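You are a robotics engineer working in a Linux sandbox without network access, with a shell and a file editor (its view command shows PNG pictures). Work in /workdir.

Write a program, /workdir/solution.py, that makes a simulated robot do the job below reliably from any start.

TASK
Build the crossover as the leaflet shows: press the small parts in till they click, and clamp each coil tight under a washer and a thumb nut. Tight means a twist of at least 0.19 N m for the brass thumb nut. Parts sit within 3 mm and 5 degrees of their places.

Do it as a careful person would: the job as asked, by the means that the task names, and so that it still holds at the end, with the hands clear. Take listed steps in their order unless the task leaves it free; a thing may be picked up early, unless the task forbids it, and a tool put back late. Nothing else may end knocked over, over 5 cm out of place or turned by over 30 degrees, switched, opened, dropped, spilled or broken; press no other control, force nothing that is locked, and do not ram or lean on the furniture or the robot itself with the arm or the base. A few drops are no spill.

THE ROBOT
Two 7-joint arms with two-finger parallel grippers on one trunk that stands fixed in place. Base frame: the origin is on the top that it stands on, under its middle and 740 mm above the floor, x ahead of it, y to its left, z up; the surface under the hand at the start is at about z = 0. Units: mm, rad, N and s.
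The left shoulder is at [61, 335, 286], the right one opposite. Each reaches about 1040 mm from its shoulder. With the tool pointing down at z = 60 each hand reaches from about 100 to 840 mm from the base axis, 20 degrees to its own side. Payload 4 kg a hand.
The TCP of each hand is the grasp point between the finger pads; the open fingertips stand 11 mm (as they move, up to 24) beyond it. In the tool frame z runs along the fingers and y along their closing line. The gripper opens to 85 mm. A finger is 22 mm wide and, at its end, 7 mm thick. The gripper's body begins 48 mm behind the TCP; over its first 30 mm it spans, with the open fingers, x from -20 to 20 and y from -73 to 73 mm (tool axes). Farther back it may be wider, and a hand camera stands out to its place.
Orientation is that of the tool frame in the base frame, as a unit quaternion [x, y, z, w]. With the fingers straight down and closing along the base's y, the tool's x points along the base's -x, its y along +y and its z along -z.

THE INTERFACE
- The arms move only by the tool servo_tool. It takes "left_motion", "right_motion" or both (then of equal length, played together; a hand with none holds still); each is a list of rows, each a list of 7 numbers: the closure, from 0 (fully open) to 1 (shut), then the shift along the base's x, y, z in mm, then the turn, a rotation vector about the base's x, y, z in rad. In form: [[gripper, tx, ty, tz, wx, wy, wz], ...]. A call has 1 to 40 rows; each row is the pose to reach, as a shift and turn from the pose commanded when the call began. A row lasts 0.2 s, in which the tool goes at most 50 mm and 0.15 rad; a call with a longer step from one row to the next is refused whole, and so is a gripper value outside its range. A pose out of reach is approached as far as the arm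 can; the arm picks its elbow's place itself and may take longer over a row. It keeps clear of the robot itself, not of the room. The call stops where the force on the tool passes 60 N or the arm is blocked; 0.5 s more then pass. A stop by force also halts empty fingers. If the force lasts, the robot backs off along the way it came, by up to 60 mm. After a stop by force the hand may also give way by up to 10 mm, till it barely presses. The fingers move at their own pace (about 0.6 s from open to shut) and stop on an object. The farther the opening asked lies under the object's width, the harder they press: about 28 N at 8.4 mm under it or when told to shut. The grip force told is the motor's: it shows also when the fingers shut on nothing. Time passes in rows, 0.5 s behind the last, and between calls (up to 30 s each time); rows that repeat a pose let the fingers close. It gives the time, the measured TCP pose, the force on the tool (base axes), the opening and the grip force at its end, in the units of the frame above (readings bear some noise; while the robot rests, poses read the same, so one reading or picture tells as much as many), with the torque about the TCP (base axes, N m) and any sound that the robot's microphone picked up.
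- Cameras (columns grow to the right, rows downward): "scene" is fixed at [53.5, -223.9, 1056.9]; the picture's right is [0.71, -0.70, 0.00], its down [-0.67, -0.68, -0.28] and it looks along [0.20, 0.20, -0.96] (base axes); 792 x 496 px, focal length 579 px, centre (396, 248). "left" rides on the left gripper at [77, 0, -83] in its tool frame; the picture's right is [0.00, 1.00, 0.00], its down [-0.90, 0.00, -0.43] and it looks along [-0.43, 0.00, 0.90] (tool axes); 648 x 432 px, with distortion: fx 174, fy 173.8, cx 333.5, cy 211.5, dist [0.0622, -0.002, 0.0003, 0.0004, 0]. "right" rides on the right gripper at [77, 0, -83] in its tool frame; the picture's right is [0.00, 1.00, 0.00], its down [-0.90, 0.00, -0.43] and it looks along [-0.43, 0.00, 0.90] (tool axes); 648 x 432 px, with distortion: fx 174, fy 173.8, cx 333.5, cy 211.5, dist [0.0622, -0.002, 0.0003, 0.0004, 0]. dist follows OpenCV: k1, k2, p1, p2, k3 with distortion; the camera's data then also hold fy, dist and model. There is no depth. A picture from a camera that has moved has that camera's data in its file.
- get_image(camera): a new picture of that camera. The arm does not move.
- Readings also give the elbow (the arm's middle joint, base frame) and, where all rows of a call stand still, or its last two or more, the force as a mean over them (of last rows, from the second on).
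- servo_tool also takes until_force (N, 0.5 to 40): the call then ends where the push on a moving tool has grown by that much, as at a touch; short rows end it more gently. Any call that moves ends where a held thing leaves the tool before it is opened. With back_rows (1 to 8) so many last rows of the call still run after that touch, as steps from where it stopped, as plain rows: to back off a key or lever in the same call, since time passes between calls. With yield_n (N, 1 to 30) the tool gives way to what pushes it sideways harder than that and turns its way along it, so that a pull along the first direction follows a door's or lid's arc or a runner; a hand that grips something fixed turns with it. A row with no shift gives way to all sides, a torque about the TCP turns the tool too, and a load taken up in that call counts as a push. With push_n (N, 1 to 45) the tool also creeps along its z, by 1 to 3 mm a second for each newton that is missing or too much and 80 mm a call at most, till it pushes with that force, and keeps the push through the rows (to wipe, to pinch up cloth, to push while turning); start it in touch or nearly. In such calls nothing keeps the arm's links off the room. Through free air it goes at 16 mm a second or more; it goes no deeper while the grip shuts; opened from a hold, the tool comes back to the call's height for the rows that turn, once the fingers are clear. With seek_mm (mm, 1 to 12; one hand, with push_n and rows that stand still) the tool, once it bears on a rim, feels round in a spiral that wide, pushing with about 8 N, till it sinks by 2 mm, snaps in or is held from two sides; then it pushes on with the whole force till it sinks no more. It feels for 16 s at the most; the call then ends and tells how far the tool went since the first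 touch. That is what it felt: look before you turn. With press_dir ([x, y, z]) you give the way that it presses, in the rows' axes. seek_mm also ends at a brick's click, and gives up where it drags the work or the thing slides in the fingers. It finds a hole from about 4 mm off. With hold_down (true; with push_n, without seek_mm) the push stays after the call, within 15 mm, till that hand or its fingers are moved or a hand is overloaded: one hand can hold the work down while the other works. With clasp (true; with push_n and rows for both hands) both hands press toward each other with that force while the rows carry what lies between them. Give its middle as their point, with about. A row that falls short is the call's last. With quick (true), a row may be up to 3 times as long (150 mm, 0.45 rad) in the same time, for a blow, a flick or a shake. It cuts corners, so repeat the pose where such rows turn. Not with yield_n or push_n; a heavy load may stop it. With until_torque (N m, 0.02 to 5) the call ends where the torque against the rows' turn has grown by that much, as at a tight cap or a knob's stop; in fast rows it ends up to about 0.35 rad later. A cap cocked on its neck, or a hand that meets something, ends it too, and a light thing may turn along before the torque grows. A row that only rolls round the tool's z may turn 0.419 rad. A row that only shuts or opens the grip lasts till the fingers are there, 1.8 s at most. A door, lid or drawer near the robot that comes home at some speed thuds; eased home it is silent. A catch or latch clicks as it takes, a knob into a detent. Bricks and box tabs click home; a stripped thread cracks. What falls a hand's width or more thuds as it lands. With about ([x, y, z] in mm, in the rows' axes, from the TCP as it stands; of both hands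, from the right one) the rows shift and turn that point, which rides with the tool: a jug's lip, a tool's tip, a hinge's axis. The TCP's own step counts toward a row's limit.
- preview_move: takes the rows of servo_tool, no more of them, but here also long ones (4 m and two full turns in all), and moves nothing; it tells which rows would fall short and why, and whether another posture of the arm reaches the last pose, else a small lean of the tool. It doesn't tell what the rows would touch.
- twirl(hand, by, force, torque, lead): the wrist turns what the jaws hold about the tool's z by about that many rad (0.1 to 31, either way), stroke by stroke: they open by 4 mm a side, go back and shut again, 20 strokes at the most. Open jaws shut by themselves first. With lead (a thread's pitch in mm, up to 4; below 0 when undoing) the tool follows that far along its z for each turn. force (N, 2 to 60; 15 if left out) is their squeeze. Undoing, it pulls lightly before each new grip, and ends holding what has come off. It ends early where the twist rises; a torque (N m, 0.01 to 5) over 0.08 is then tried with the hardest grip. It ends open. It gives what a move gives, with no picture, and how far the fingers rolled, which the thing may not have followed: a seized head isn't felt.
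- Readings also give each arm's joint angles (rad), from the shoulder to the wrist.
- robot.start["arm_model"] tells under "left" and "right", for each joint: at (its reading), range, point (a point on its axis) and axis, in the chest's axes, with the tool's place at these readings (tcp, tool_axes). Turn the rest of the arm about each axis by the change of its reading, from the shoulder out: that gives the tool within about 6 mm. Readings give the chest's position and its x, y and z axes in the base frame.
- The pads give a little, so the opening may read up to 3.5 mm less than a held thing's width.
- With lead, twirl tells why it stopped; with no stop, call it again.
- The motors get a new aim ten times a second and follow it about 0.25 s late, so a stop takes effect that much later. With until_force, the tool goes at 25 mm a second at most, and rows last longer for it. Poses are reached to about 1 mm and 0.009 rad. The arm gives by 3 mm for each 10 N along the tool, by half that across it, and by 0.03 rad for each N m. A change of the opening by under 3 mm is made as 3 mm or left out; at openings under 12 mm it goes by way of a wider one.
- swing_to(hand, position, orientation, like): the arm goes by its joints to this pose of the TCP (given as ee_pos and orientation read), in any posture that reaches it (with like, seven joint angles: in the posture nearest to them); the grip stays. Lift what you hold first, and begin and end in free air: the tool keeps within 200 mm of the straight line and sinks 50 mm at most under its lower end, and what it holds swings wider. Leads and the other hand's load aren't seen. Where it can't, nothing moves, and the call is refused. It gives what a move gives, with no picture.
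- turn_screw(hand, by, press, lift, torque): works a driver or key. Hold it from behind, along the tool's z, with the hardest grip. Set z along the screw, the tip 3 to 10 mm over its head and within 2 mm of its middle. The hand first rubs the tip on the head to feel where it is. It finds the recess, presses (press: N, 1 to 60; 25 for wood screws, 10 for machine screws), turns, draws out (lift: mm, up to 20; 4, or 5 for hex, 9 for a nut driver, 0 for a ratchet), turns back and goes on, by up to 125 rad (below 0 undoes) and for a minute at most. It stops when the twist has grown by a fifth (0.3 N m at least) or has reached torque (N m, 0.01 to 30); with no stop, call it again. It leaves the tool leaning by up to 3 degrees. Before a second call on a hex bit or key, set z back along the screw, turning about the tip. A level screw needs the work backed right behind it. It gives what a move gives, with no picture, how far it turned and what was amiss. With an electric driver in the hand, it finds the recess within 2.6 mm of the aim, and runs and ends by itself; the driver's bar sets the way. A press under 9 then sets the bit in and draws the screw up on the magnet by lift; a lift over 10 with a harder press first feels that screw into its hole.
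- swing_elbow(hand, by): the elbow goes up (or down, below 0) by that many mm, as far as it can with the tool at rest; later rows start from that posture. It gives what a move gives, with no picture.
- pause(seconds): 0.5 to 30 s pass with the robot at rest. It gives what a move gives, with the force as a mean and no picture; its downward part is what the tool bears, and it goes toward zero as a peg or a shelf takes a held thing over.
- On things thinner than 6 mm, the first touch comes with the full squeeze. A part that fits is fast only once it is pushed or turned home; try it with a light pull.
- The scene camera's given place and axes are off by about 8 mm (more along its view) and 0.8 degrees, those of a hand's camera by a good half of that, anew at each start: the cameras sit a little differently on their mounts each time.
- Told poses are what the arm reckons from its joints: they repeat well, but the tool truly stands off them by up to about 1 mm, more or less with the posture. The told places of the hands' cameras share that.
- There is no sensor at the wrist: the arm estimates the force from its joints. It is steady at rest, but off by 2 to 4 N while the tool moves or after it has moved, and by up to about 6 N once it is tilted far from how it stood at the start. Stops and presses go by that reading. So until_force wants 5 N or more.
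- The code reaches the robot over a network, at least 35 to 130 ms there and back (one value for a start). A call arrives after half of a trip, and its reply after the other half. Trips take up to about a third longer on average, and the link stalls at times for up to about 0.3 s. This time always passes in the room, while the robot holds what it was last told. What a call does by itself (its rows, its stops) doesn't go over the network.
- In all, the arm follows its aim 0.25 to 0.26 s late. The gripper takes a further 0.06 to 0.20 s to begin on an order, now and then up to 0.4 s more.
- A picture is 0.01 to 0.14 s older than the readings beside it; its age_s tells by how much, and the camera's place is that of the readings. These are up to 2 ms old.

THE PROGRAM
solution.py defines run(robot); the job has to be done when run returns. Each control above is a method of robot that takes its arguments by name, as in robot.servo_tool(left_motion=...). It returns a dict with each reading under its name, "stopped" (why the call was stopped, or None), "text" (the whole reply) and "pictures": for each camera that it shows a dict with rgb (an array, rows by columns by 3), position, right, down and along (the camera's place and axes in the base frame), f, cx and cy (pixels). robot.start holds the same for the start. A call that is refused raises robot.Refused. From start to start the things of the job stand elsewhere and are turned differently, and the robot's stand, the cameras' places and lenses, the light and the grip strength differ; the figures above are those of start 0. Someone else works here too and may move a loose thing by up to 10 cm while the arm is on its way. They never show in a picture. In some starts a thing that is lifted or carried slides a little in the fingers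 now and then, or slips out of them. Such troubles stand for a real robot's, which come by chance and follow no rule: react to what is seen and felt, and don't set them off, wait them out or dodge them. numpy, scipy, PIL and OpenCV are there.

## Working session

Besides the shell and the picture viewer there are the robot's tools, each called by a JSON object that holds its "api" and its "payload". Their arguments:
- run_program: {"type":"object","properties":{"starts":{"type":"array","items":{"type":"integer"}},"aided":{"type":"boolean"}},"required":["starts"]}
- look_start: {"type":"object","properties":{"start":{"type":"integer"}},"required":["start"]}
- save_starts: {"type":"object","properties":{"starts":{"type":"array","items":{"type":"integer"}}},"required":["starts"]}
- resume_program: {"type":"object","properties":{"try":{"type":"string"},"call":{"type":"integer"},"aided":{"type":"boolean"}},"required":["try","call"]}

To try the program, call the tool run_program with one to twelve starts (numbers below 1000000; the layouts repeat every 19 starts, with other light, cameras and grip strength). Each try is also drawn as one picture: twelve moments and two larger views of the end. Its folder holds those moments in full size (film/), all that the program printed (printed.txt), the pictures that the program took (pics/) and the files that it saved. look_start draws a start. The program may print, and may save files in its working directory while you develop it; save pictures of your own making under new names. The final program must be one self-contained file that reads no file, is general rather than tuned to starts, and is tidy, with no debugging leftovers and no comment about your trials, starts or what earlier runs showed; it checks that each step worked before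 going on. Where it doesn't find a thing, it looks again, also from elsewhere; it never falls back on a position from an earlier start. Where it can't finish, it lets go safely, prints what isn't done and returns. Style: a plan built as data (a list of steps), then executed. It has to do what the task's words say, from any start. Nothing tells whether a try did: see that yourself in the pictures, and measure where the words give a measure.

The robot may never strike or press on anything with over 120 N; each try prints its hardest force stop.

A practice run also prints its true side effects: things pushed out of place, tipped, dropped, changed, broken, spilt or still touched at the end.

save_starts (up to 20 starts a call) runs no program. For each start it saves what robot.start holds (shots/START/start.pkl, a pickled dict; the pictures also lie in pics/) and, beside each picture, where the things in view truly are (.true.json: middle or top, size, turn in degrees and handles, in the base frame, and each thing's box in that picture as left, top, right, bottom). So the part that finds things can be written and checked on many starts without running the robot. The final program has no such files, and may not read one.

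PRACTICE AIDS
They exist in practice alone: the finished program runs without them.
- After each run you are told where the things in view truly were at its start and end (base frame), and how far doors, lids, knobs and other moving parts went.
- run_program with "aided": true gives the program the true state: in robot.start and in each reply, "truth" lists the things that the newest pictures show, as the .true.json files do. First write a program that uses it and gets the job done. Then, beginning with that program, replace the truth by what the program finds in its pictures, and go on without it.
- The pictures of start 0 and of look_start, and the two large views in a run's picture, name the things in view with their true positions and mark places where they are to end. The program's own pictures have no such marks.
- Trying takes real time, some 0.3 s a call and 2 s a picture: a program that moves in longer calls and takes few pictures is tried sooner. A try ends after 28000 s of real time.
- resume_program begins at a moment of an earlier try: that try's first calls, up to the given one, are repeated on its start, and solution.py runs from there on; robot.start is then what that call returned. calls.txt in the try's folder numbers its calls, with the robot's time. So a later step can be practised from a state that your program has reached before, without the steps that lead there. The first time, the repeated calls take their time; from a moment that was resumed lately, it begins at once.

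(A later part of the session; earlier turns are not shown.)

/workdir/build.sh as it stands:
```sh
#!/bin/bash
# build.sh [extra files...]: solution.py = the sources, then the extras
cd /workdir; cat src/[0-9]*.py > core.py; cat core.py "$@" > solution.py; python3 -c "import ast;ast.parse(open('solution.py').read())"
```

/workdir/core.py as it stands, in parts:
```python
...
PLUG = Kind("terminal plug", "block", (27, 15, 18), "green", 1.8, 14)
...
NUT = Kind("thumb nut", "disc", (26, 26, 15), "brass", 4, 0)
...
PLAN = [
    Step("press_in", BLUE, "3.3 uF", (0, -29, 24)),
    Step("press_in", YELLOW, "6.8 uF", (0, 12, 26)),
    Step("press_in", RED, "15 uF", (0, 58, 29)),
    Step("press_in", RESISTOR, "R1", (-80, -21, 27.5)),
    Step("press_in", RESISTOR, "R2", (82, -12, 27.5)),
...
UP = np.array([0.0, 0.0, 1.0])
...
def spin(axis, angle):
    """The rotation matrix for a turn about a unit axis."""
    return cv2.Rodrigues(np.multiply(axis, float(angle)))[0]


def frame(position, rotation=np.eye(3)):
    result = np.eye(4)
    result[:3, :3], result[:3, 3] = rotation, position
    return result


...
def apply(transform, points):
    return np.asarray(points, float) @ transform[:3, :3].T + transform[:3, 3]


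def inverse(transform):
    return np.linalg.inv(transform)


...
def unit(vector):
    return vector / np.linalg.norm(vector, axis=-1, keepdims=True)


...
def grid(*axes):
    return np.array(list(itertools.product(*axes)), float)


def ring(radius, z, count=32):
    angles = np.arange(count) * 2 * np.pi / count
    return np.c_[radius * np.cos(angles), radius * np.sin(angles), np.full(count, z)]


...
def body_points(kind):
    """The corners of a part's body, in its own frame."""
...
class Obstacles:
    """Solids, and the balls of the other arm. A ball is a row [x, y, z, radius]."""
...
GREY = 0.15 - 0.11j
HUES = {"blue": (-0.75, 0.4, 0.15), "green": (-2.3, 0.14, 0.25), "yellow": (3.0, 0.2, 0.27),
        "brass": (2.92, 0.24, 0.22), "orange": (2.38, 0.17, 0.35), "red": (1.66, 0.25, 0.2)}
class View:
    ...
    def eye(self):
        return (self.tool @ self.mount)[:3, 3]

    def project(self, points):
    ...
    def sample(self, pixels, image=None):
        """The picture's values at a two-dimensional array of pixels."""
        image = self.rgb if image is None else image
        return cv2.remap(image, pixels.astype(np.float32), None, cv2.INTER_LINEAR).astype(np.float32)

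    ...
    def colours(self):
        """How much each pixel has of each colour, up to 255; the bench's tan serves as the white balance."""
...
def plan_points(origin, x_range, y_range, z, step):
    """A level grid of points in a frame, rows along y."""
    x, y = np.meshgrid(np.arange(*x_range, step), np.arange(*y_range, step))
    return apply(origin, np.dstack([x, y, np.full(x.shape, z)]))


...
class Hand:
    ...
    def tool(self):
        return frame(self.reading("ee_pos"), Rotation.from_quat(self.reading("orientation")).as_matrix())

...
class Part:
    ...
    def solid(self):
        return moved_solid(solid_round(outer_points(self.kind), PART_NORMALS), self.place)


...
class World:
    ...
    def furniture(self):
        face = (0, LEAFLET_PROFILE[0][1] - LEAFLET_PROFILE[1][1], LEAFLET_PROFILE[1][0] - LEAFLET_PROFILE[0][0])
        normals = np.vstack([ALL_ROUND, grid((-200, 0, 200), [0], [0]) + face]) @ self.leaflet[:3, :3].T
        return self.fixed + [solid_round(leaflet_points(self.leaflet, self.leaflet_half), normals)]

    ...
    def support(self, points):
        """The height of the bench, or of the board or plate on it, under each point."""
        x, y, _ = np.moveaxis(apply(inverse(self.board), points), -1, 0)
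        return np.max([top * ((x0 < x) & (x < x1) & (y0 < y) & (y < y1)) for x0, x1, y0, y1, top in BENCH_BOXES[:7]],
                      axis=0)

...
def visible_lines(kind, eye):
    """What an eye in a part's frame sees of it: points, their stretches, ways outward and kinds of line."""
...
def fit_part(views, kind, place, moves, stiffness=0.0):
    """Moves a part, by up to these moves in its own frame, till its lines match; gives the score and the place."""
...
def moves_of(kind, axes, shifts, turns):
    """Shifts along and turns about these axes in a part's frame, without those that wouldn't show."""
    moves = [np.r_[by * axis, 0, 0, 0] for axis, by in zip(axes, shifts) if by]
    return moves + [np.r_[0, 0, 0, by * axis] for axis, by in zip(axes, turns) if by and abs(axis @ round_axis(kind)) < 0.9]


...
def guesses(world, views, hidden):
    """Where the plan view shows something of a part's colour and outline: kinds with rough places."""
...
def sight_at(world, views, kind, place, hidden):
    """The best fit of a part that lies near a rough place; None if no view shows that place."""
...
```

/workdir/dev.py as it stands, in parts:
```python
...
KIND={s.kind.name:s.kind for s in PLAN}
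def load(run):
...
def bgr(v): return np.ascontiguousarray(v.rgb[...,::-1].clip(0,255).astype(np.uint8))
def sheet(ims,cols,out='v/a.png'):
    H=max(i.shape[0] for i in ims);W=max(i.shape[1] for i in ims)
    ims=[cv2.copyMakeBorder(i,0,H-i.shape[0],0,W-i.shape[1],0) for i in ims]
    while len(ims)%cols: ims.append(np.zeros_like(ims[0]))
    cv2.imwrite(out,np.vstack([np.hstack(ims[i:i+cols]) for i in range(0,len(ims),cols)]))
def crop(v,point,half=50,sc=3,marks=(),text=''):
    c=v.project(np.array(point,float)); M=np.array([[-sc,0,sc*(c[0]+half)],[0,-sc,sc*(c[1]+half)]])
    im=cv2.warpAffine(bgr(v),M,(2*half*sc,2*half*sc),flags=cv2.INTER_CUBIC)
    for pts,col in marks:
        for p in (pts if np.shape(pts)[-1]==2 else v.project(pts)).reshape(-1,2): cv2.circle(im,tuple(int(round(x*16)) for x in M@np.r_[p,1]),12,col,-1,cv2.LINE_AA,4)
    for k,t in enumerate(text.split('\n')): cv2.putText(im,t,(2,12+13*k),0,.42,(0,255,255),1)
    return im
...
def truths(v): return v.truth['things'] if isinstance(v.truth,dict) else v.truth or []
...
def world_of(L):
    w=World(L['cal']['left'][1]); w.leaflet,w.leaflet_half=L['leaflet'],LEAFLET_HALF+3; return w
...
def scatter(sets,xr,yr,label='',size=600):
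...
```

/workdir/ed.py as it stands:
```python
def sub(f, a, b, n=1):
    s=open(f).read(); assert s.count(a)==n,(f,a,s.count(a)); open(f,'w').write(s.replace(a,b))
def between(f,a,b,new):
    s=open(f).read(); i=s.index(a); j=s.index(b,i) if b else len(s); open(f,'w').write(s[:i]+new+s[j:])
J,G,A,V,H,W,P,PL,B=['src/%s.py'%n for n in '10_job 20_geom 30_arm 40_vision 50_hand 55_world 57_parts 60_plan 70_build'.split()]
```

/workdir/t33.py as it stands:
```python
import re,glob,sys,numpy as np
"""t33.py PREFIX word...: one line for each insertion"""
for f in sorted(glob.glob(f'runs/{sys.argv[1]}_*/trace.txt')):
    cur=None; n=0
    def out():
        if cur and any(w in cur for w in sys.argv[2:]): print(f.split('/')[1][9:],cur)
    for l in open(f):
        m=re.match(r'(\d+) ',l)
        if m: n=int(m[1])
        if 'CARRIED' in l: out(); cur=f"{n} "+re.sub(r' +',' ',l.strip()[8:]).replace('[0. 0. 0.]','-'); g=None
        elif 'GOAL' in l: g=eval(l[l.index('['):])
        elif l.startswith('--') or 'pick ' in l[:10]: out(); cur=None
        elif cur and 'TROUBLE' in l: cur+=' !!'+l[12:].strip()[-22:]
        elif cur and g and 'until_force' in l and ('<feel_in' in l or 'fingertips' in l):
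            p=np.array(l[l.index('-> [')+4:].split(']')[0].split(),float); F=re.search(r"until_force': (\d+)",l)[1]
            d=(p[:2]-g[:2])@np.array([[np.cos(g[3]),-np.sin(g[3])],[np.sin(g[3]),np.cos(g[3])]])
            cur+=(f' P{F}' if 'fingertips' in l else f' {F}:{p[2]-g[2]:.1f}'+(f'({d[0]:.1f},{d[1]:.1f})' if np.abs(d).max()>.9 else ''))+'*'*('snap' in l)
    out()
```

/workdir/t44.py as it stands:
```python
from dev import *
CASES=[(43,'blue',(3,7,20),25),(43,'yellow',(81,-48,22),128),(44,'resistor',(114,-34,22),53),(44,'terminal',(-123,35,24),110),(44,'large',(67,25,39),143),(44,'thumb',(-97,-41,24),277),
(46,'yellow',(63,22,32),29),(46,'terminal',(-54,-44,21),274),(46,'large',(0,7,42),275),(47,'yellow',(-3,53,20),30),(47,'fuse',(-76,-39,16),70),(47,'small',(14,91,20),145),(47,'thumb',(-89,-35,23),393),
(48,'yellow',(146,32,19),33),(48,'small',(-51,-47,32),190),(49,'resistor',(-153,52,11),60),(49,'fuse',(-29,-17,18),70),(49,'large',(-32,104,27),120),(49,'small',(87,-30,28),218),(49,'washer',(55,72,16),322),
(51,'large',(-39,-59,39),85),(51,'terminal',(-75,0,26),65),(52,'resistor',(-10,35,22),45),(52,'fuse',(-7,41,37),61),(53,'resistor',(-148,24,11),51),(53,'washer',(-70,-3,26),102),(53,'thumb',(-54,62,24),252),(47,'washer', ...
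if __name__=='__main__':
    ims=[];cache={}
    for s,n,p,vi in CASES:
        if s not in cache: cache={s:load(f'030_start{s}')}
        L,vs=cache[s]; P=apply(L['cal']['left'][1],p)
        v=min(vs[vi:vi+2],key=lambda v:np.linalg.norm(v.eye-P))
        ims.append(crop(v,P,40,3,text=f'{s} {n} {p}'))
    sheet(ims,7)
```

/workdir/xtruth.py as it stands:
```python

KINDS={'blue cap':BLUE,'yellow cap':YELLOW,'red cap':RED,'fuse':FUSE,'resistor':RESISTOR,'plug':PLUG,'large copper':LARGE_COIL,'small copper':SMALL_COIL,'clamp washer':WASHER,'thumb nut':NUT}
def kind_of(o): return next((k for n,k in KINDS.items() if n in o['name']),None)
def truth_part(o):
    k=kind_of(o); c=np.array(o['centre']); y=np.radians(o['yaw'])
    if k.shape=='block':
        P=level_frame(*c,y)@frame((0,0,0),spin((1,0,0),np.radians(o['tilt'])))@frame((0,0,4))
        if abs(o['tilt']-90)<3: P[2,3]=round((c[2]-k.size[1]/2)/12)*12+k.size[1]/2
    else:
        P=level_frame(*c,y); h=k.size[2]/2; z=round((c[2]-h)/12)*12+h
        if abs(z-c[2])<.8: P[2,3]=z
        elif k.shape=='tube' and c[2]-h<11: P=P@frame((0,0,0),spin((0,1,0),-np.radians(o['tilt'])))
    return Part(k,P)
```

View /workdir/v/a.png

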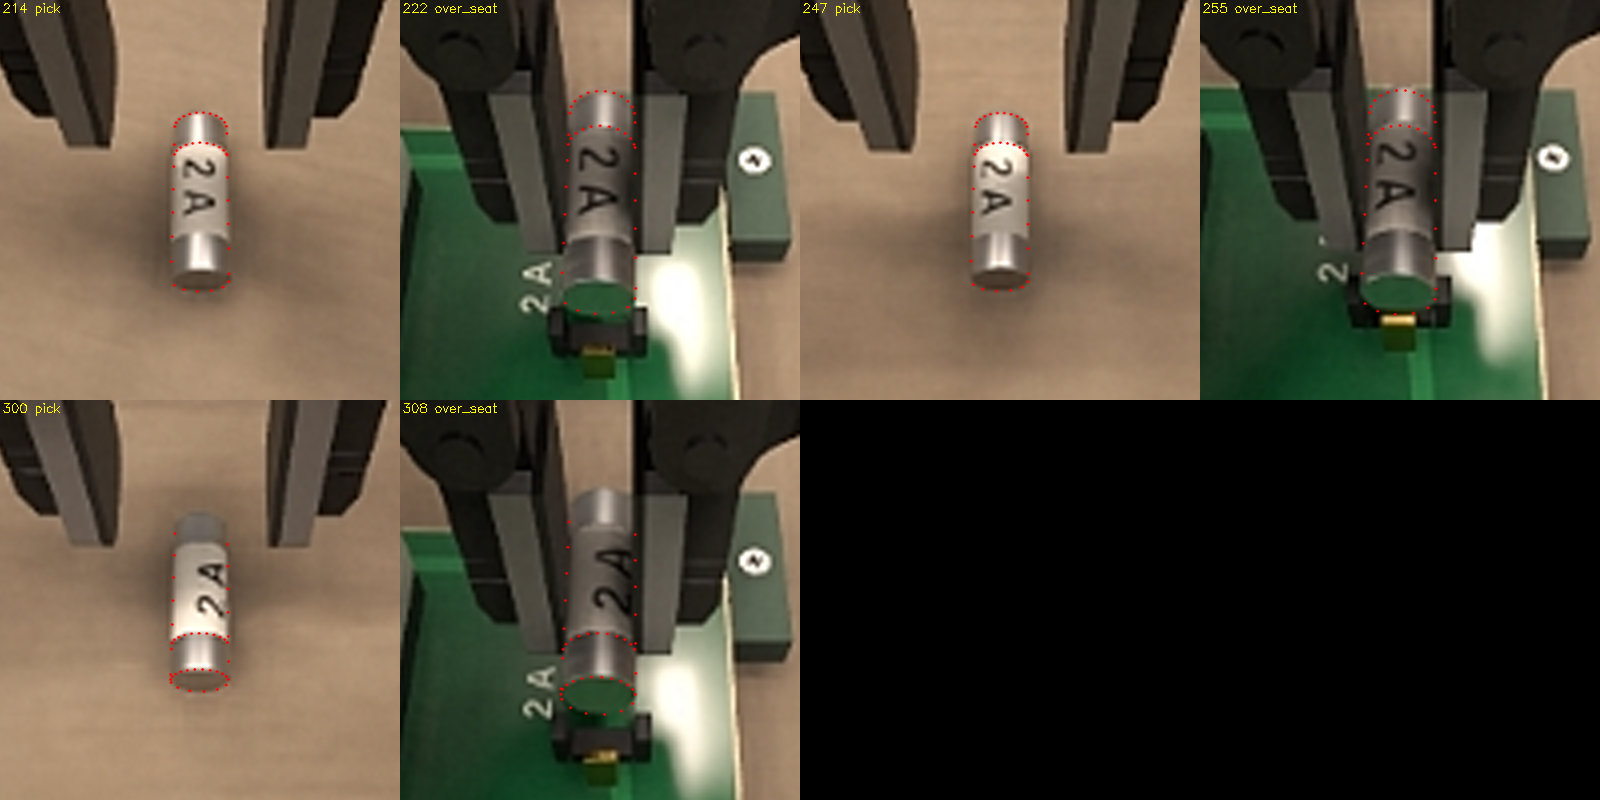

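```bash
cd /workdir && for k in fuse blue yellow red; do echo "== $k"; for p in 025 030 031; do python3 t33.py $p $k; done | sed -E 's/ (blue|yellow|red) capacitor| fuse//; s/true\[[^]]*\] tilt [0-9]+//; s/None//; s/ +/ /g' | cut -c1-150 | awk '{ if (length($0)<42) printf "%s | ", substr($0,index($0,$3)); else print "\n" $0 }'; echo; done
```

```text
== fuse
- 10:4.2 P24* | - 10:4.9 10:4.7 P24* | - 10:4.0 P24* | - 10:4.2 P24* | - 10:3.4 P24* | - 10:4.5 10:4.4 P24* | - 10:4.5 10:4.4 P24* | - 10:4.6 10:4.6 P24* | - 10:4.8 10:4.8 P24* | - 10:4.2 P24* | - 10:4.1 P24* | - 10:3.8 P24* | - 10:4.5 P24* | - 10:3.9 P24* | - 10:3.7 P24* | - 10:4.5 10:4.4 P24* | - 10:7.0 10:4.2 P24* | - 10:4.8 10:4.8 P24* | - 10:4.4 P24* | - 10:4.9 10:4.6 P24* | - 10:4.5 10:4.5 P24* | 
59 221 - 10:6.9 10:6.8 P24 P36 !!fuse doesn't click in

59 254 - 10:13.7 10:13.6 10:13.5(1.6,0.2) 10:13.3(1.7,0.3) 10:13.6(-1.9,-0.6) 10:13.4(-1.7,-0.1) 10:13.4(0.5,1.5) 10:13.3(0.5,1.5) 10:13.2 10:13.3 10:
- 10:4.3 P24* | - 10:3.7 P24* | - 10:4.5 P24* | - 10:4.0 P24* | - 10:3.9 P24* | - 10:4.2 P24* | - 10:4.1 P24* | 
== blue
- 10:4.8 10:4.8 P24* | - 10:4.9 10:4.9 P24* | - 10:6.0 10:5.8 P24* | - 10:4.4 P24* | - 10:5.3 10:5.3 P24* | - 10:4.9 10:4.8 P24* | - 10:5.2 10:5.1 P24* | 
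38 72 - 10:8.7 10:8.9 10:8.8(2.1,-0.8) 10:8.8(2.0,-0.7) 10:9.0(-1.9,0.6) 10:9.0(-2.0,0.6) 10:9.0(2.8,-0.4) 10:9.0(2.7,-0.4) 10:9.0(-2.3,-0.1) 10:9.0(-
- 10:5.2 10:5.1 P24* | - 10:5.0 10:5.0 P24* | - 10:4.6 10:4.6 P24* | 
41 72 - 10:5.6(-1.0,-0.2) 10:5.6(-1.0,-0.2) P24*
- 10:5.2 10:5.1 P24* | - 10:4.6 10:4.6 P24* | - 10:4.5 P24* | - 10:5.8 10:5.4 P24* | - 10:6.9 10:3.7 P24* | - 10:4.0 P24* | - 10:4.4 P24* | - 10:4.8 10:4.8 P24* | - 10:5.0 10:4.9 P24* | - 10:4.5 10:4.5 P24* | - 10:5.0 10:5.0 P24* | 
55 71 - 10:4.9(0.9,-0.1) 10:4.9(0.9,-0.1) P24*
- 10:5.4 10:5.4 P24* | 
57 71 - 10:5.4(-0.9,-0.2) 10:5.3(-1.0,-0.3) P24*
- 10:4.8 10:4.8 P24* | - 10:4.7 10:4.7 P24* | - 10:4.8 10:4.6 P24* | - 10:5.0 10:5.0 P24* | - 10:4.7 10:4.6 P24* | - 10:4.9 10:4.9 P24* | - 10:5.0 10:4.9 P24* | - 10:4.7 10:4.6 P24* | 
== yellow
- 10:3.2 P24* | - 10:3.0 P24* | - 10:4.0 P24* | - 10:4.1 P24* | - 10:4.0 P24* | - 10:2.6 P24* | - 10:3.5 P24* | 
38 170 - 10:11.8 10:11.9 10:12.1 10:12.1 10:12.4(-1.2,-0.2) 10:12.3(-1.2,-0.2) 10:7.8(-1.2,-0.9) 10:5.7(-1.0,-0.8) P24*
- 10:3.3 P24* | - 10:3.5 P24* | - 10:2.9 P24* | - 10:3.0 P24* | - 10:2.5 P24* | - 10:3.7 P24* | - 10:3.6 P24* | - 10:2.8 P24* | - 10:3.6 P24* | - 10:3.6 P24* | - 10:3.0 P24* | 
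55 97 - 10:12.8 10:12.6 10:12.8(1.0,-0.4) 10:12.6 10:4.5(-1.1,0.5) P24*
- 10:3.4 P24* | - 10:3.8 P24* | - 10:3.2 P24* | - 10:4.0 P24* | - 10:3.5 P24* | - 10:3.2 P24* | - 10:3.3 P24* | - 10:3.7 P24* | - 10:3.6 P24* | - 10:3.8 P24* | 
== red
- 10:5.9 10:5.8 P24* | - 10:6.9 10:6.8 P24* | 
33 117 - 10:6.4(-1.0,0.2) 10:5.9(-1.1,0.2) P24*
[0.4 0. 2.8] 10:6.5 10:6.2 P24* | - 10:6.2 10:6.2 P24* | - 10:5.8 10:5.7 P24* | - 10:7.1 10:7.0 P24* | - 10:7.7(-1.0,0.5) 10:6.1 P24* | - 10:7.1 10:7.0 P24* | - 10:4.8 10:4.8 P24* | - 10:5.6 10:5.5 P24* | 
42 121 - 10:5.1(0.9,-0.2) 10:4.9(1.0,-0.1) P24*
- 10:6.6 10:6.6 P24* | - 10:6.9 10:6.8 P24* | - 10:5.2 10:5.2 P24* | [ 0.2 -0. 1.5] 10:6.3 10:6.2 P24* | - 10:6.9 10:5.2 P24* | - 10:6.1 10:5.5(-1.0,-0.0) P24* | - 10:5.6 10:5.3 P24* | - 10:7.0 10:6.0 P24* | - 10:6.8 10:6.6 P24* | 
55 124 - 10:16.0 10:15.9 10:15.9 10:16.0 10:5.0 10:4.7 P24*
- 10:5.9 10:5.7 P24* | 
57 135 - 10:5.7(-0.9,0.0) 10:5.6(-0.9,0.0) P24*
- 10:5.9 10:5.5 P24* | - 10:5.8 10:5.6 P24* | [ 0.2 -0. 1.7] 10:5.5 10:5.5 P24* | - 10:7.2 10:6.9 P24* | - 10:7.0 10:5.8 P24* | - 10:6.9 10:6.4 P24* | - 10:7.0 10:5.6 P24* | - 10:6.7 10:5.7 P24* | 
```

```bash
cd /workdir && cat > t47.py <<'E'
from dev import *
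ims=[]
for run,vi,col in [('030_start44',110,'green'),('030_start51',65,'green'),('031_start56',52,'green'),('030_start49',70,'white'),('030_start53',102,'white'),('030_start51',85,'coil')]:
    L,vs=load(run); v=vs[vi]; c=v.project(L['cal']['left'][1][:3,3]).astype(int); x0,y0=np.clip(c[0]-140,0,648-280),np.clip(c[1]-140,0,432-280)
    a=bgr(v)[y0:y0+280,x0:x0+280]; m=cv2.cvtColor(v.colours[col][y0:y0+280,x0:x0+280],cv2.COLOR_GRAY2BGR)
    ims.append(cv2.resize(np.vstack([a,m]),None,fx=1.1,fy=1.1))
sheet(ims,6)
E
python3 t47.py
```

```text
(no output)
```

View /workdir/v/a.png

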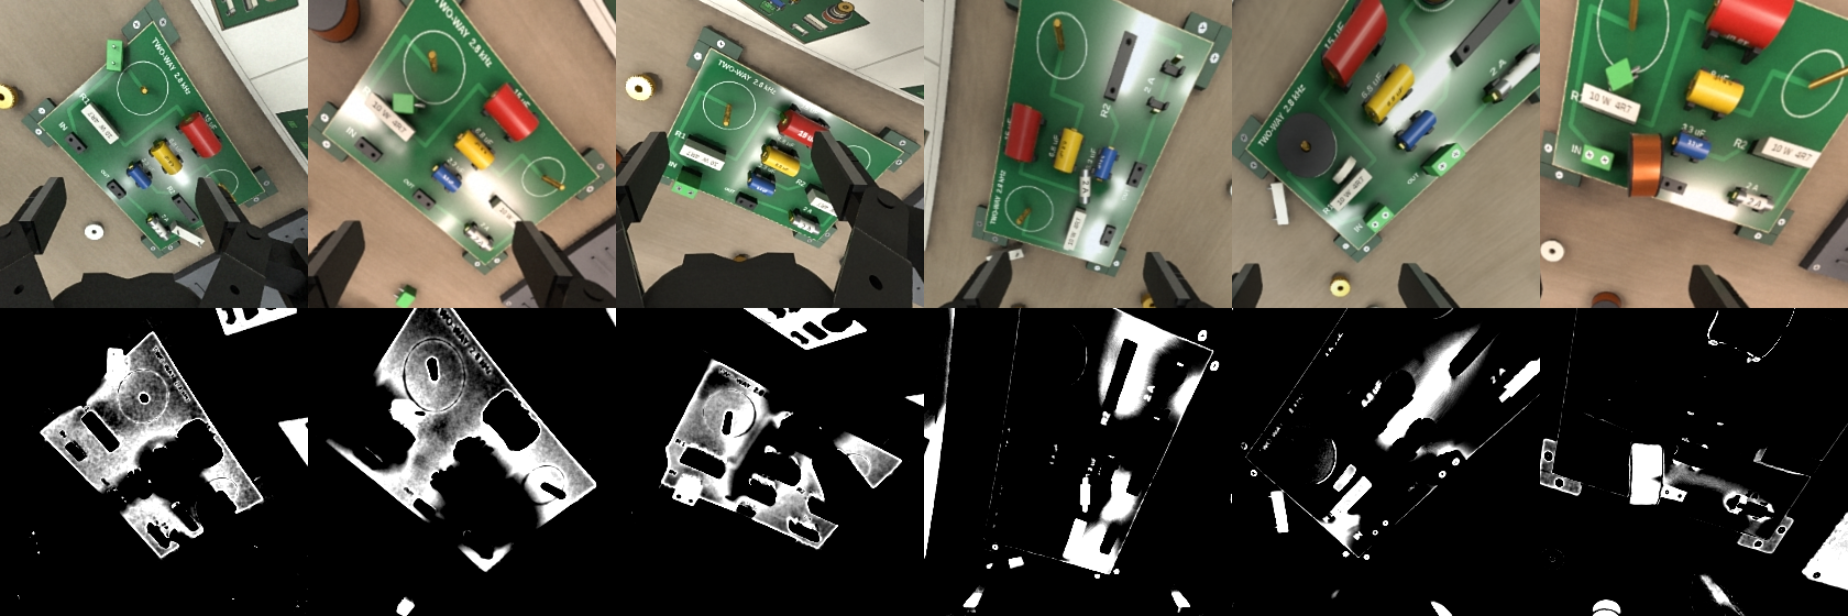

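```bash
cd /workdir && cat > t48.py <<'E'
from dev import *
rng=np.random.default_rng(0); S={'board':[],'plug':[]}
for run in sorted(os.path.basename(p) for p in glob.glob('runs/031_*')+glob.glob('runs/025_*')):
    L,vs=load(run)
    for v in vs:
        def feats(px):
            px=px[None]; ok=v.sample(px,v.open_mask)[0]>0; l=np.log(v.sample(px,cv2.GaussianBlur(v.rgb,(0,0),.6))[0]+3)-np.log(v.bench+3)
            c=l[:,2]-l[:,1]+1j*(l[:,0]-l[:,1])-GREY
            return np.c_[np.angle(c),np.abs(c),l[:,1],c.real,c.imag][ok]
        if v.caller=='calibrate_hand':
            S['board'].append(feats(v.project(apply(v.board,np.c_[rng.uniform(-120,120,150),rng.uniform(-80,80,150),np.full(150,12)]))))
        elif v.caller=='pick' and PLAN[v.step].kind==PLUG:
            P=min([p for n,p,f in v.parts if n==PLUG.name],key=lambda p:np.linalg.norm(p[:3,3]-v.tool[:3,3]))
            S['plug'].append(feats(v.project(apply(P,rng.uniform(-.35,.35,(150,3))*PLUG.size))))
S={k:np.vstack(x) for k,x in S.items()}; pickle.dump(S,open('v/green.pkl','wb'))
sheet([scatter([(k,x[:,0],x[:,2]) for k,x in S.items()],(-3,-1.5),(-1.5,1.5),'hue/light'),scatter([(k,x[:,0],x[:,1]) for k,x in S.items()],(-3,-1.5),(0,1.5),'hue/strength'),scatter([(k,x[:,1],x[:,2]) for k,x in S.items()],(0,1.5),(-1.5,1.5),'strength/light')],3)
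E
python3 t48.py
```

```text
(no output)
```

View /workdir/v/a.png

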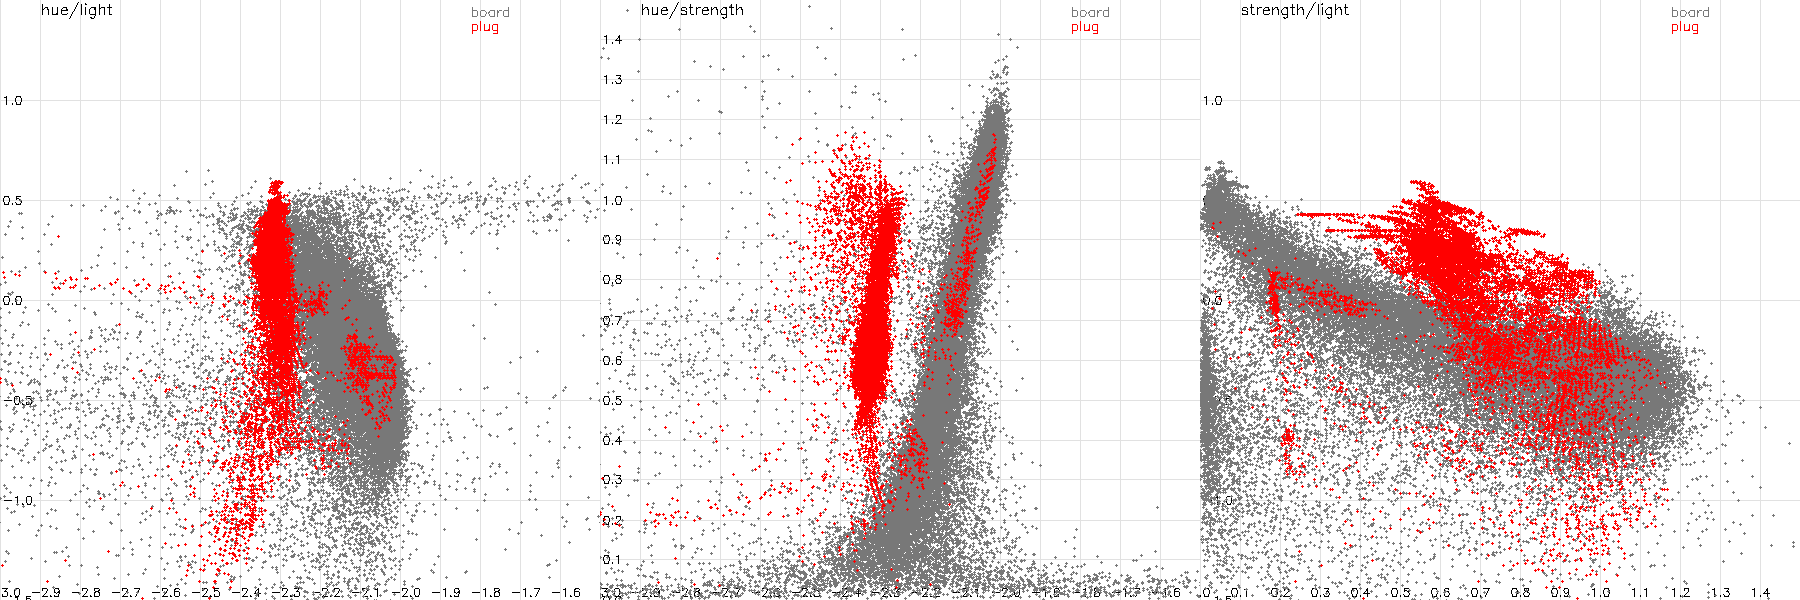

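```bash
cd /workdir && python3 - <<'E'
from ed import *
sub(V,'"green": (-2.3, 0.14, 0.25)','"green": (-2.43, 0.13, 0.33)')
E
./build.sh; cat > t49.py <<'E'
from dev import *
from t44 import CASES
import time
def world_at(L,v,without=None):
    w=world_of(L)
    for n,p,f in v.parts:
        q=Part(KIND[n],p); q.fitting=f; w.parts.append(q)
    return w
if __name__=='__main__':
  cache={}
  for s,n,p,vi in CASES:
    if s not in cache: cache={s:load(f'030_start{s}')}
    L,vs=cache[s]; P=apply(L['cal']['left'][1],p); kind=next(k for k in KIND.values() if n in k.name); V=vs[vi:vi+2]
    w=world_at(L,V[0]); hid=Obstacles(w.furniture()+[q.solid() for q in w.parts if q.fitting])
    out=[]
    for k,pl in guesses(w,V,hid):
        if k==kind and np.linalg.norm(pl[:2,3]-P[:2])<25:
            seen=sight_at(w,V,k,pl,hid); out.append(seen and (round(float(seen.score),2),(seen.place[:3,3]-P).round().tolist()))
    print(s,n,p,[int(np.linalg.norm((v.eye-P)[:2])) for v in V],[v.caller for v in V][0],out,flush=True)
E
python3 t49.py
```

```text
43 blue (3, 7, 20) [28, 68] look_over [(0.81, [-1.0, -0.0, 1.0]), (0.34, [6.0, 0.0, 8.0])]
43 yellow (81, -48, 22) [32, 75] look_over [(0.58, [-1.0, -0.0, 0.0]), (0.25, [-6.0, -3.0, 11.0]), (0.21, [8.0, -2.0, 10.0])]
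44 resistor (114, -34, 22) [72, 115] look_over [(0.48, [-4.0, -2.0, -16.0]), (0.52, [-4.0, -1.0, -14.0]), (0.53, [-4.0, -2.0, -15.0])]
44 terminal (-123, 35, 24) [28, 55] look_over [(0.38, [1.0, -2.0, -6.0]), (0.39, [-2.0, -0.0, -18.0]), (0.7, [-2.0, 1.0, -16.0]), (0.3, [2.0, 3.0, -12.0]), (0.4, [-1.0, 0.0, -9.0])]
44 large (67, 25, 39) [3, 47] look_over [(0.27, [1.0, 1.0, -11.0]), (0.04, [10.0, 1.0, -1.0])]
44 thumb (-97, -41, 24) [11, 32] look_over [(0.17, [-3.0, -1.0, -6.0]), None]
46 yellow (63, 22, 32) [3, 47] look_over [(0.27, [4.0, 6.0, -9.0]), (0.27, [4.0, 5.0, -9.0]), (0.77, [-1.0, 0.0, -0.0])]
46 terminal (-54, -44, 21) [153, 83] pick [(0.39, [5.0, 0.0, -1.0]), (0.6, [5.0, 0.0, -1.0]), (0.36, [6.0, -1.0, 1.0]), None, None, (0.35, [8.0, -1.0, 5.0]), (0.26, [8.0, -1.0, 6.0])]
46 large (0, 7, 42) [9, 48] look_over [(0.36, [-5.0, 3.0, -16.0]), (0.21, [2.0, 1.0, 0.0])]
47 yellow (-3, 53, 20) [22, 66] look_over [(0.67, [-0.0, -1.0, 0.0]), (0.47, [2.0, -1.0, 10.0]), (0.3, [8.0, -3.0, 11.0])]
47 fuse (-76, -39, 16) [1, 46] look_over [(0.39, [-0.0, -0.0, -0.0])]
47 small (14, 91, 20) [26, 34] look_over [(0.29, [2.0, -0.0, -0.0]), (0.27, [-0.0, -1.0, 1.0])]
47 thumb (-89, -35, 23) [15, 32] look_over [(0.23, [3.0, -1.0, -6.0]), (0.2, [-15.0, -10.0, -0.0]), (0.29, [8.0, 13.0, 0.0])]
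48 yellow (146, 32, 19) [39, 56] look_over [(0.2, [-8.0, -9.0, -9.0]), (0.26, [-1.0, 2.0, -9.0]), (0.59, [-1.0, -2.0, -0.0])]
48 small (-51, -47, 32) [43, 76] look_over [(0.13, [-1.0, 10.0, -10.0]), (0.26, [1.0, 0.0, 2.0])]
49 resistor (-153, 52, 11) [51, 83] look_over [(0.62, [-0.0, -0.0, -5.0]), (0.58, [0.0, -0.0, -5.0]), (0.65, [-0.0, -0.0, -5.0])]
49 fuse (-29, -17, 18) [40, 74] look_over [(0.5, [-0.0, 0.0, -0.0])]
49 large (-32, 104, 27) [63, 37] look_over [(0.18, [7.0, -2.0, -14.0]), (0.39, [-0.0, -0.0, -0.0])]
49 small (87, -30, 28) [6, 49] look_over [(0.42, [-3.0, 1.0, -4.0]), (0.13, [-11.0, -1.0, 6.0])]
49 washer (55, 72, 16) [2, 44] look_over [(0.65, [0.0, 1.0, -0.0])]
51 large (-39, -59, 39) [20, 51] look_over [(0.15, [1.0, -13.0, -14.0]), (0.38, [-1.0, -3.0, -11.0])]
51 terminal (-75, 0, 26) [33, 70] look_over [(0.11, [-6.0, 2.0, -6.0]), (0.18, [-7.0, 6.0, -6.0]), (0.26, [-7.0, 7.0, -3.0]), (0.42, [-2.0, 3.0, -0.0]), (0.49, [-3.0, 4.0, 1.0])]
52 resistor (-10, 35, 22) [4, 47] look_over [(0.38, [-4.0, 0.0, -4.0]), (0.43, [-2.0, 0.0, -1.0]), (0.39, [-4.0, 0.0, -4.0])]
52 fuse (-7, 41, 37) [3, 41] look_over [(0.47, [-13.0, -2.0, -19.0])]
53 resistor (-148, 24, 11) [105, 62] look_over [(0.78, [-2.0, -4.0, -0.0]), (0.64, [-2.0, -4.0, -0.0]), (0.64, [-2.0, -3.0, -1.0])]
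53 washer (-70, -3, 26) [21, 59] look_over [(0.16, [1.0, 1.0, -10.0])]
53 thumb (-54, 62, 24) [9, 43] look_over [(0.44, [1.0, -0.0, -5.0]), (0.31, [0.0, 2.0, 3.0])]
47 washer (11, 26, 30) [8, 54] look_over [(0.33, [-8.0, -1.0, -16.0])]
```

```bash
cd /workdir && cat > xf.py <<'E'
from dev import *
import time

@functools.cache
def attitudes(kind):
    """Turns spread over all the ways in which a fallen part may come to rest."""
    pitches = {"tube": (0, 1, 2, 4), "block": (0, 1, 4), "disc": range(9 if kind == NUT else 5)}[kind.shape]
    rolls = (0, 2, 4, 6) if kind.pitch else [0]
    angles = grid(np.arange(0, 16, 0.8), pitches, rolls) * np.pi / 8
    return [spin(UP, yaw) @ spin((0, 1, 0), pitch) @ spin((1, 0, 0), roll) for yaw, pitch, roll in angles]

def outline_in(view, kind, place):
    return cv2.convexHull(view.project(apply(place, body_points(kind))).round().astype(np.int32))

def unexplained(view, colour, parts):
    """A colour's map without the known parts that have it, and without the hand."""
    values = view.colours[colour] * view.open_mask
    for part in parts:
        if part.kind.colour == colour or colour in ("coil","white"):
            cv2.fillConvexPoly(values, outline_in(view, part.kind, part.place), 0)
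    return values.astype(np.float32) / 255

def outline_scores(view, values, kind, place, middles):
    """How well a colour fills a part's outline and ends there, with the part moved to each of these middles."""
    centre = view.project(place[:3, 3]).round().astype(int)
    outline = outline_in(view, kind, place) - centre
    reach = np.abs(outline).max() + 5
    inner = cv2.fillConvexPoly(np.zeros((2 * reach + 1,) * 2, np.float32), (outline + reach).astype(np.int32), 1)
    rim = cv2.dilate(inner, np.ones((9, 9))) - inner
    window = cv2.getRectSubPix(values, (2 * reach + 61,) * 2, centre.tolist())
    response = cv2.matchTemplate(window, inner / inner.sum() - 0.7 * rim / rim.sum(), cv2.TM_CCORR)
    return view.sample(view.project(middles)[None] - centre + 30, response)[0]

def near_views(views, point, count=4):
    def quality(view):
        way = view.eye - point
        return view.sample(view.project(point + ring(15,0,8))[None], view.open_mask).mean() ** 3 * way[2] / (way @ way)
    out=[]
    for v in sorted(views, key=quality, reverse=True):
        if all(np.linalg.norm(v.eye-u.eye)>40 for u in out): out.append(v)
    return out[:count]

def fit_fallen(world, views, kind, site, known, keep=6):
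    maps = [unexplained(view, kind.colour, known) for view in views]
    middles = site * (1, 1, 0) + grid(np.arange(-15, 16, 3), np.arange(-15, 16, 3), np.arange(6, 52, 3))
    floor = world.support(middles)
    rough = []
    for turn in attitudes(kind):
        scores = np.mean([outline_scores(view, values, kind, frame(site, turn), middles) for view, values in zip(views, maps)], axis=0)
        scores -= middles[:, 2] + (body_points(kind) @ turn[2]).min() < floor - (12 if kind.size[0]>40 else 6)
        rough.append((scores.max(), frame(middles[scores.argmax()], turn)))
    rough.sort(key=lambda pair: -pair[0])
    starts=[]
    for s,place in rough:
        if all(cdist(apply(place,body_points(kind)),apply(o,body_points(kind))).min(axis=1).max()>4 for _,o in starts): starts.append((s,place))
        if len(starts)==keep: break
    moves = moves_of(kind, np.eye(3), [3] * 3, [0.2] * 3)
    fits=[]
    for s,place in starts:
        sc,place=fit_part(views, kind, place, moves)
        fits.append((sc,place))
    place=max(fits,key=lambda f:f[0])[1]
    turns=[frame((0,0,0),spin((1,0,0),k*np.pi/2)) for k in (range(4) if kind.pitch else (0,2) if kind==NUT else [0])]
    sc,place=max((fit_part(views,kind,place@t,moves) for t in turns),key=lambda f:f[0])
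    fill=[float(outline_scores(view, values, kind, place, place[None,:3,3])[0]) for view, values in zip(views, maps)]
    return sc,np.mean(fill),place,rough[0][0]

def sites(world, views, kind, known, area=((-190,190),(-150,150))):
    best=0
    for z in (8,16,24,32,40):
        points=plan_points(world.board,*area,0,3); points[...,2]=world.support(points)+z
        total=weights=1e-6
        for view in views:
            values=cv2.GaussianBlur(unexplained(view,kind.colour,known),(0,0),1)
            way=view.eye-points; w=unit(way)[...,2]**3/(way*way).sum(axis=2)*4e4; px=view.project(points); w=w*view.sample(px,view.open_mask)
            total=total+w*np.sqrt(view.sample(px,values)); weights=weights+w
        plan=cv2.GaussianBlur((total/(weights+0.2)).astype(np.float32),(0,0),min(kind.size)/3/3)
        if z==8: best=plan; P=points.copy()
        else: m=plan>best; best=np.maximum(best,plan); P[m]=points[m]
    peaks=(best==cv2.dilate(best,np.ones((11,11))))&(best>.25)
    o=np.argsort(-best[peaks]); return P[peaks][o],best[peaks][o]
E
cat > t50.py <<'E'
from xf import *
from t44 import CASES
from t49 import world_at
cache={}; ims=[]; res=[]
for s,n,p,vi in CASES[int(sys.argv[1])::2]:
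    if s not in cache: cache={s:load(f'030_start{s}')}
    L,vs=cache[s]; P=apply(L['cal']['left'][1],p); kind=next(k for k in KIND.values() if n in k.name)
    def there(v): return any(kind_of(o)==kind and np.linalg.norm(o['centre']-P)<3 for o in truths(v))
    V=[v for v in vs[vi:] if there(v) and v.caller=='look_over' and v.step<=vs[vi].step+1][:25]
    if not V: continue
    w=world_at(L,V[-1]); known=[q for q in w.parts if q.fitting or q.kind!=kind]
    t=time.time(); S,val=sites(w,V,kind,known); out=[]
    for site,x in list(zip(S,val))[:4]:
        U=near_views(V,site); sc,fill,pl,r=fit_fallen(w,U,kind,site,known); c=apply(pl,[0,0,-4 if kind.pitch else 0])
        out.append((sc+fill*.5,f"{'*' if np.linalg.norm(c-P)<8 else ''}{x:.2f}/{r:.2f}/{fill:.2f}/{sc:.2f}",pl,U,c))
    if not out: print(s,n,'no site'); continue
    b=max(out,key=lambda o:o[0]); pl=b[2]
    print(s,n,len(V),len(S),f'{time.time()-t:.0f}s',(b[4]-P).round(),[o[1] for o in out],flush=True)
    v=b[3][0]; ims.append(crop(v,pl[:3,3],40,3,[(apply(pl,visible_lines(kind,apply(inverse(pl),v.eye))[0]),(0,0,255))],text=f'{s} {n} {b[1]}')); res.append((s,n,p,vi,pl))
pickle.dump((ims,res),open(f'v/f{sys.argv[1]}.pkl','wb'))
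E
export OMP_NUM_THREADS=1; python3 t50.py 0 > v/o0 2>&1 & python3 t50.py 1 > v/o1 2>&1; wait; sort v/o0 v/o1; python3 -c "
from dev import *
sheet(sum([pickle.load(open(f'v/f{i}.pkl','rb'))[0] for i in (0,1)],[]),7)"
```

```text
43 blue 25 2 2s [-1. -0. -0.] ['*0.85/0.77/0.78/0.71', '0.37/0.15/0.14/0.17']
43 yellow 4 1 0s [-1.  0.  3.] ['*0.84/0.86/0.89/0.75']
44 large 25 12 4s [-1.  2. -5.] ['*0.91/0.70/0.76/0.43', '0.85/0.45/0.47/0.13', '0.81/0.47/0.46/0.22', '0.56/0.48/0.54/0.14']
44 resistor 25 22 7s [ 1. -0.  1.] ['*0.90/0.69/0.73/0.73', '0.85/0.46/0.40/0.35', '0.85/0.44/0.36/0.40', '0.83/0.61/0.60/0.45']
44 terminal 23 16 6s [ 1. -1. -7.] ['*0.87/0.54/0.59/0.68', '0.73/0.13/0.13/0.26', '0.67/0.15/0.12/0.26', '0.46/0.15/0.11/0.24']
44 thumb 24 5 2s [ 80. -17.  -8.] ['0.97/0.66/0.59/0.30', '0.88/0.76/0.77/0.72', '0.86/0.49/0.42/0.33', '0.49/0.18/0.15/0.20']
46 large 25 11 4s [ 0.  1. -2.] ['0.94/0.48/0.47/0.23', '*0.93/0.68/0.69/0.56', '0.93/0.62/0.61/0.17', '0.72/0.45/0.45/0.14']
46 terminal 25 9 6s [ 3. -0.  1.] ['*0.92/0.75/0.74/0.51', '0.66/0.29/0.27/0.31', '0.64/0.28/0.25/0.26', '0.45/0.21/0.14/0.11']
46 yellow 12 4 2s [-0. -0.  0.] ['*0.79/0.79/0.82/0.84', '0.53/0.12/0.09/0.19', '0.48/0.49/0.53/0.37', '0.38/0.18/0.17/0.22']
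47 fuse 25 19 3s [201. -12.  -7.] ['*0.85/0.56/0.54/0.32', '0.69/0.68/0.67/0.44', '0.63/0.25/0.24/0.28', '0.62/0.54/0.61/0.34']
47 small 25 17 3s [ 0. -1.  3.] ['*0.86/0.64/0.55/0.35', '0.62/0.21/0.16/0.15', '0.53/0.45/0.47/0.17', '0.52/0.18/0.20/0.16']
47 thumb 25 5 3s [ 93. -88.  -0.] ['0.95/0.66/0.62/0.21', '0.87/0.55/0.44/0.23', '0.49/0.25/0.17/0.16', '0.48/0.20/0.16/0.16']
47 washer 25 25 2s [ 0. -1. -0.] ['*0.90/0.64/0.56/0.45', '0.87/0.57/0.57/0.35', '0.79/0.45/0.45/0.22', '0.65/0.30/0.28/0.10']
47 yellow 20 4 2s [-0. -1.  1.] ['*0.90/0.77/0.81/0.69', '0.81/0.58/0.54/0.32', '0.41/0.23/0.19/0.19', '0.35/0.20/0.18/0.19']
48 small 25 18 4s [-1. -1. -3.] ['0.84/0.39/0.39/0.05', '*0.74/0.43/0.46/0.32', '0.72/0.41/0.37/0.09', '0.53/0.16/0.16/0.12']
48 yellow 25 3 2s [-1. -1.  1.] ['*0.80/0.74/0.81/0.67', '0.30/0.15/0.14/0.19', '0.28/0.12/0.09/0.10']
49 fuse 25 19 3s [-0.  0.  1.] ['0.94/0.70/0.67/0.40', '0.90/0.63/0.62/0.39', '*0.87/0.59/0.58/0.51', '0.72/0.48/0.46/0.40']
49 large 25 14 3s [ 1. -1. -4.] ['*0.87/0.74/0.77/0.45', '0.69/0.47/0.47/0.15', '0.67/0.44/0.46/0.15', '0.59/0.32/0.31/0.20']
49 resistor 24 23 7s [ 0. -0.  0.] ['*0.88/0.74/0.79/0.96', '0.88/0.64/0.66/0.44', '0.85/0.47/0.49/0.37', '0.73/0.57/0.59/0.40']
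49 small 25 17 3s [138. 125.   2.] ['0.89/0.71/0.66/0.42', '*0.86/0.67/0.68/0.28', '0.81/0.42/0.42/0.07', '0.64/0.26/0.22/0.12']
49 washer 12 28 2s [0. 0. 1.] ['*0.96/0.58/0.58/0.65', '0.93/0.62/0.62/0.30', '0.92/0.47/0.40/0.39', '0.91/0.55/0.52/0.34']
51 large 25 8 4s [-1.  1. -2.] ['*0.85/0.66/0.63/0.39', '0.51/0.46/0.42/0.16', '0.45/0.16/0.18/0.20', '0.44/0.15/0.14/0.18']
51 terminal 16 12 5s [-1.  1. -1.] ['*0.92/0.74/0.74/0.55', '0.39/0.14/0.13/0.27', '0.38/0.13/0.11/0.13', '0.37/0.12/0.12/0.14']
52 fuse 25 19 2s [ 126. -113.  -35.] ['0.76/0.41/0.34/0.11', '0.74/0.69/0.67/0.39', '0.60/0.51/0.60/0.44', '0.60/0.53/0.59/0.47']
52 resistor 12 23 4s [-0. -0. -0.] ['*0.83/0.69/0.59/0.62', '0.76/0.60/0.65/0.47', '0.64/0.31/0.28/0.19', '0.63/0.43/0.37/0.38']
53 resistor 10 13 7s [-3. -5. -3.] ['0.92/0.46/0.44/0.45', '*0.91/0.71/0.77/0.71', '0.66/0.29/0.27/0.13', '0.66/0.36/0.33/0.30']
53 thumb 10 8 1s [1. 1. 2.] ['0.96/0.72/0.56/0.31', '*0.95/0.77/0.73/0.47', '0.70/0.33/0.30/0.19', '0.55/0.28/0.24/0.37']
53 washer 25 23 3s [-1.  0.  5.] ['0.86/0.66/0.54/0.43', '*0.82/0.50/0.63/0.66', '0.81/0.46/0.41/0.15', '0.81/0.40/0.38/0.13']
```

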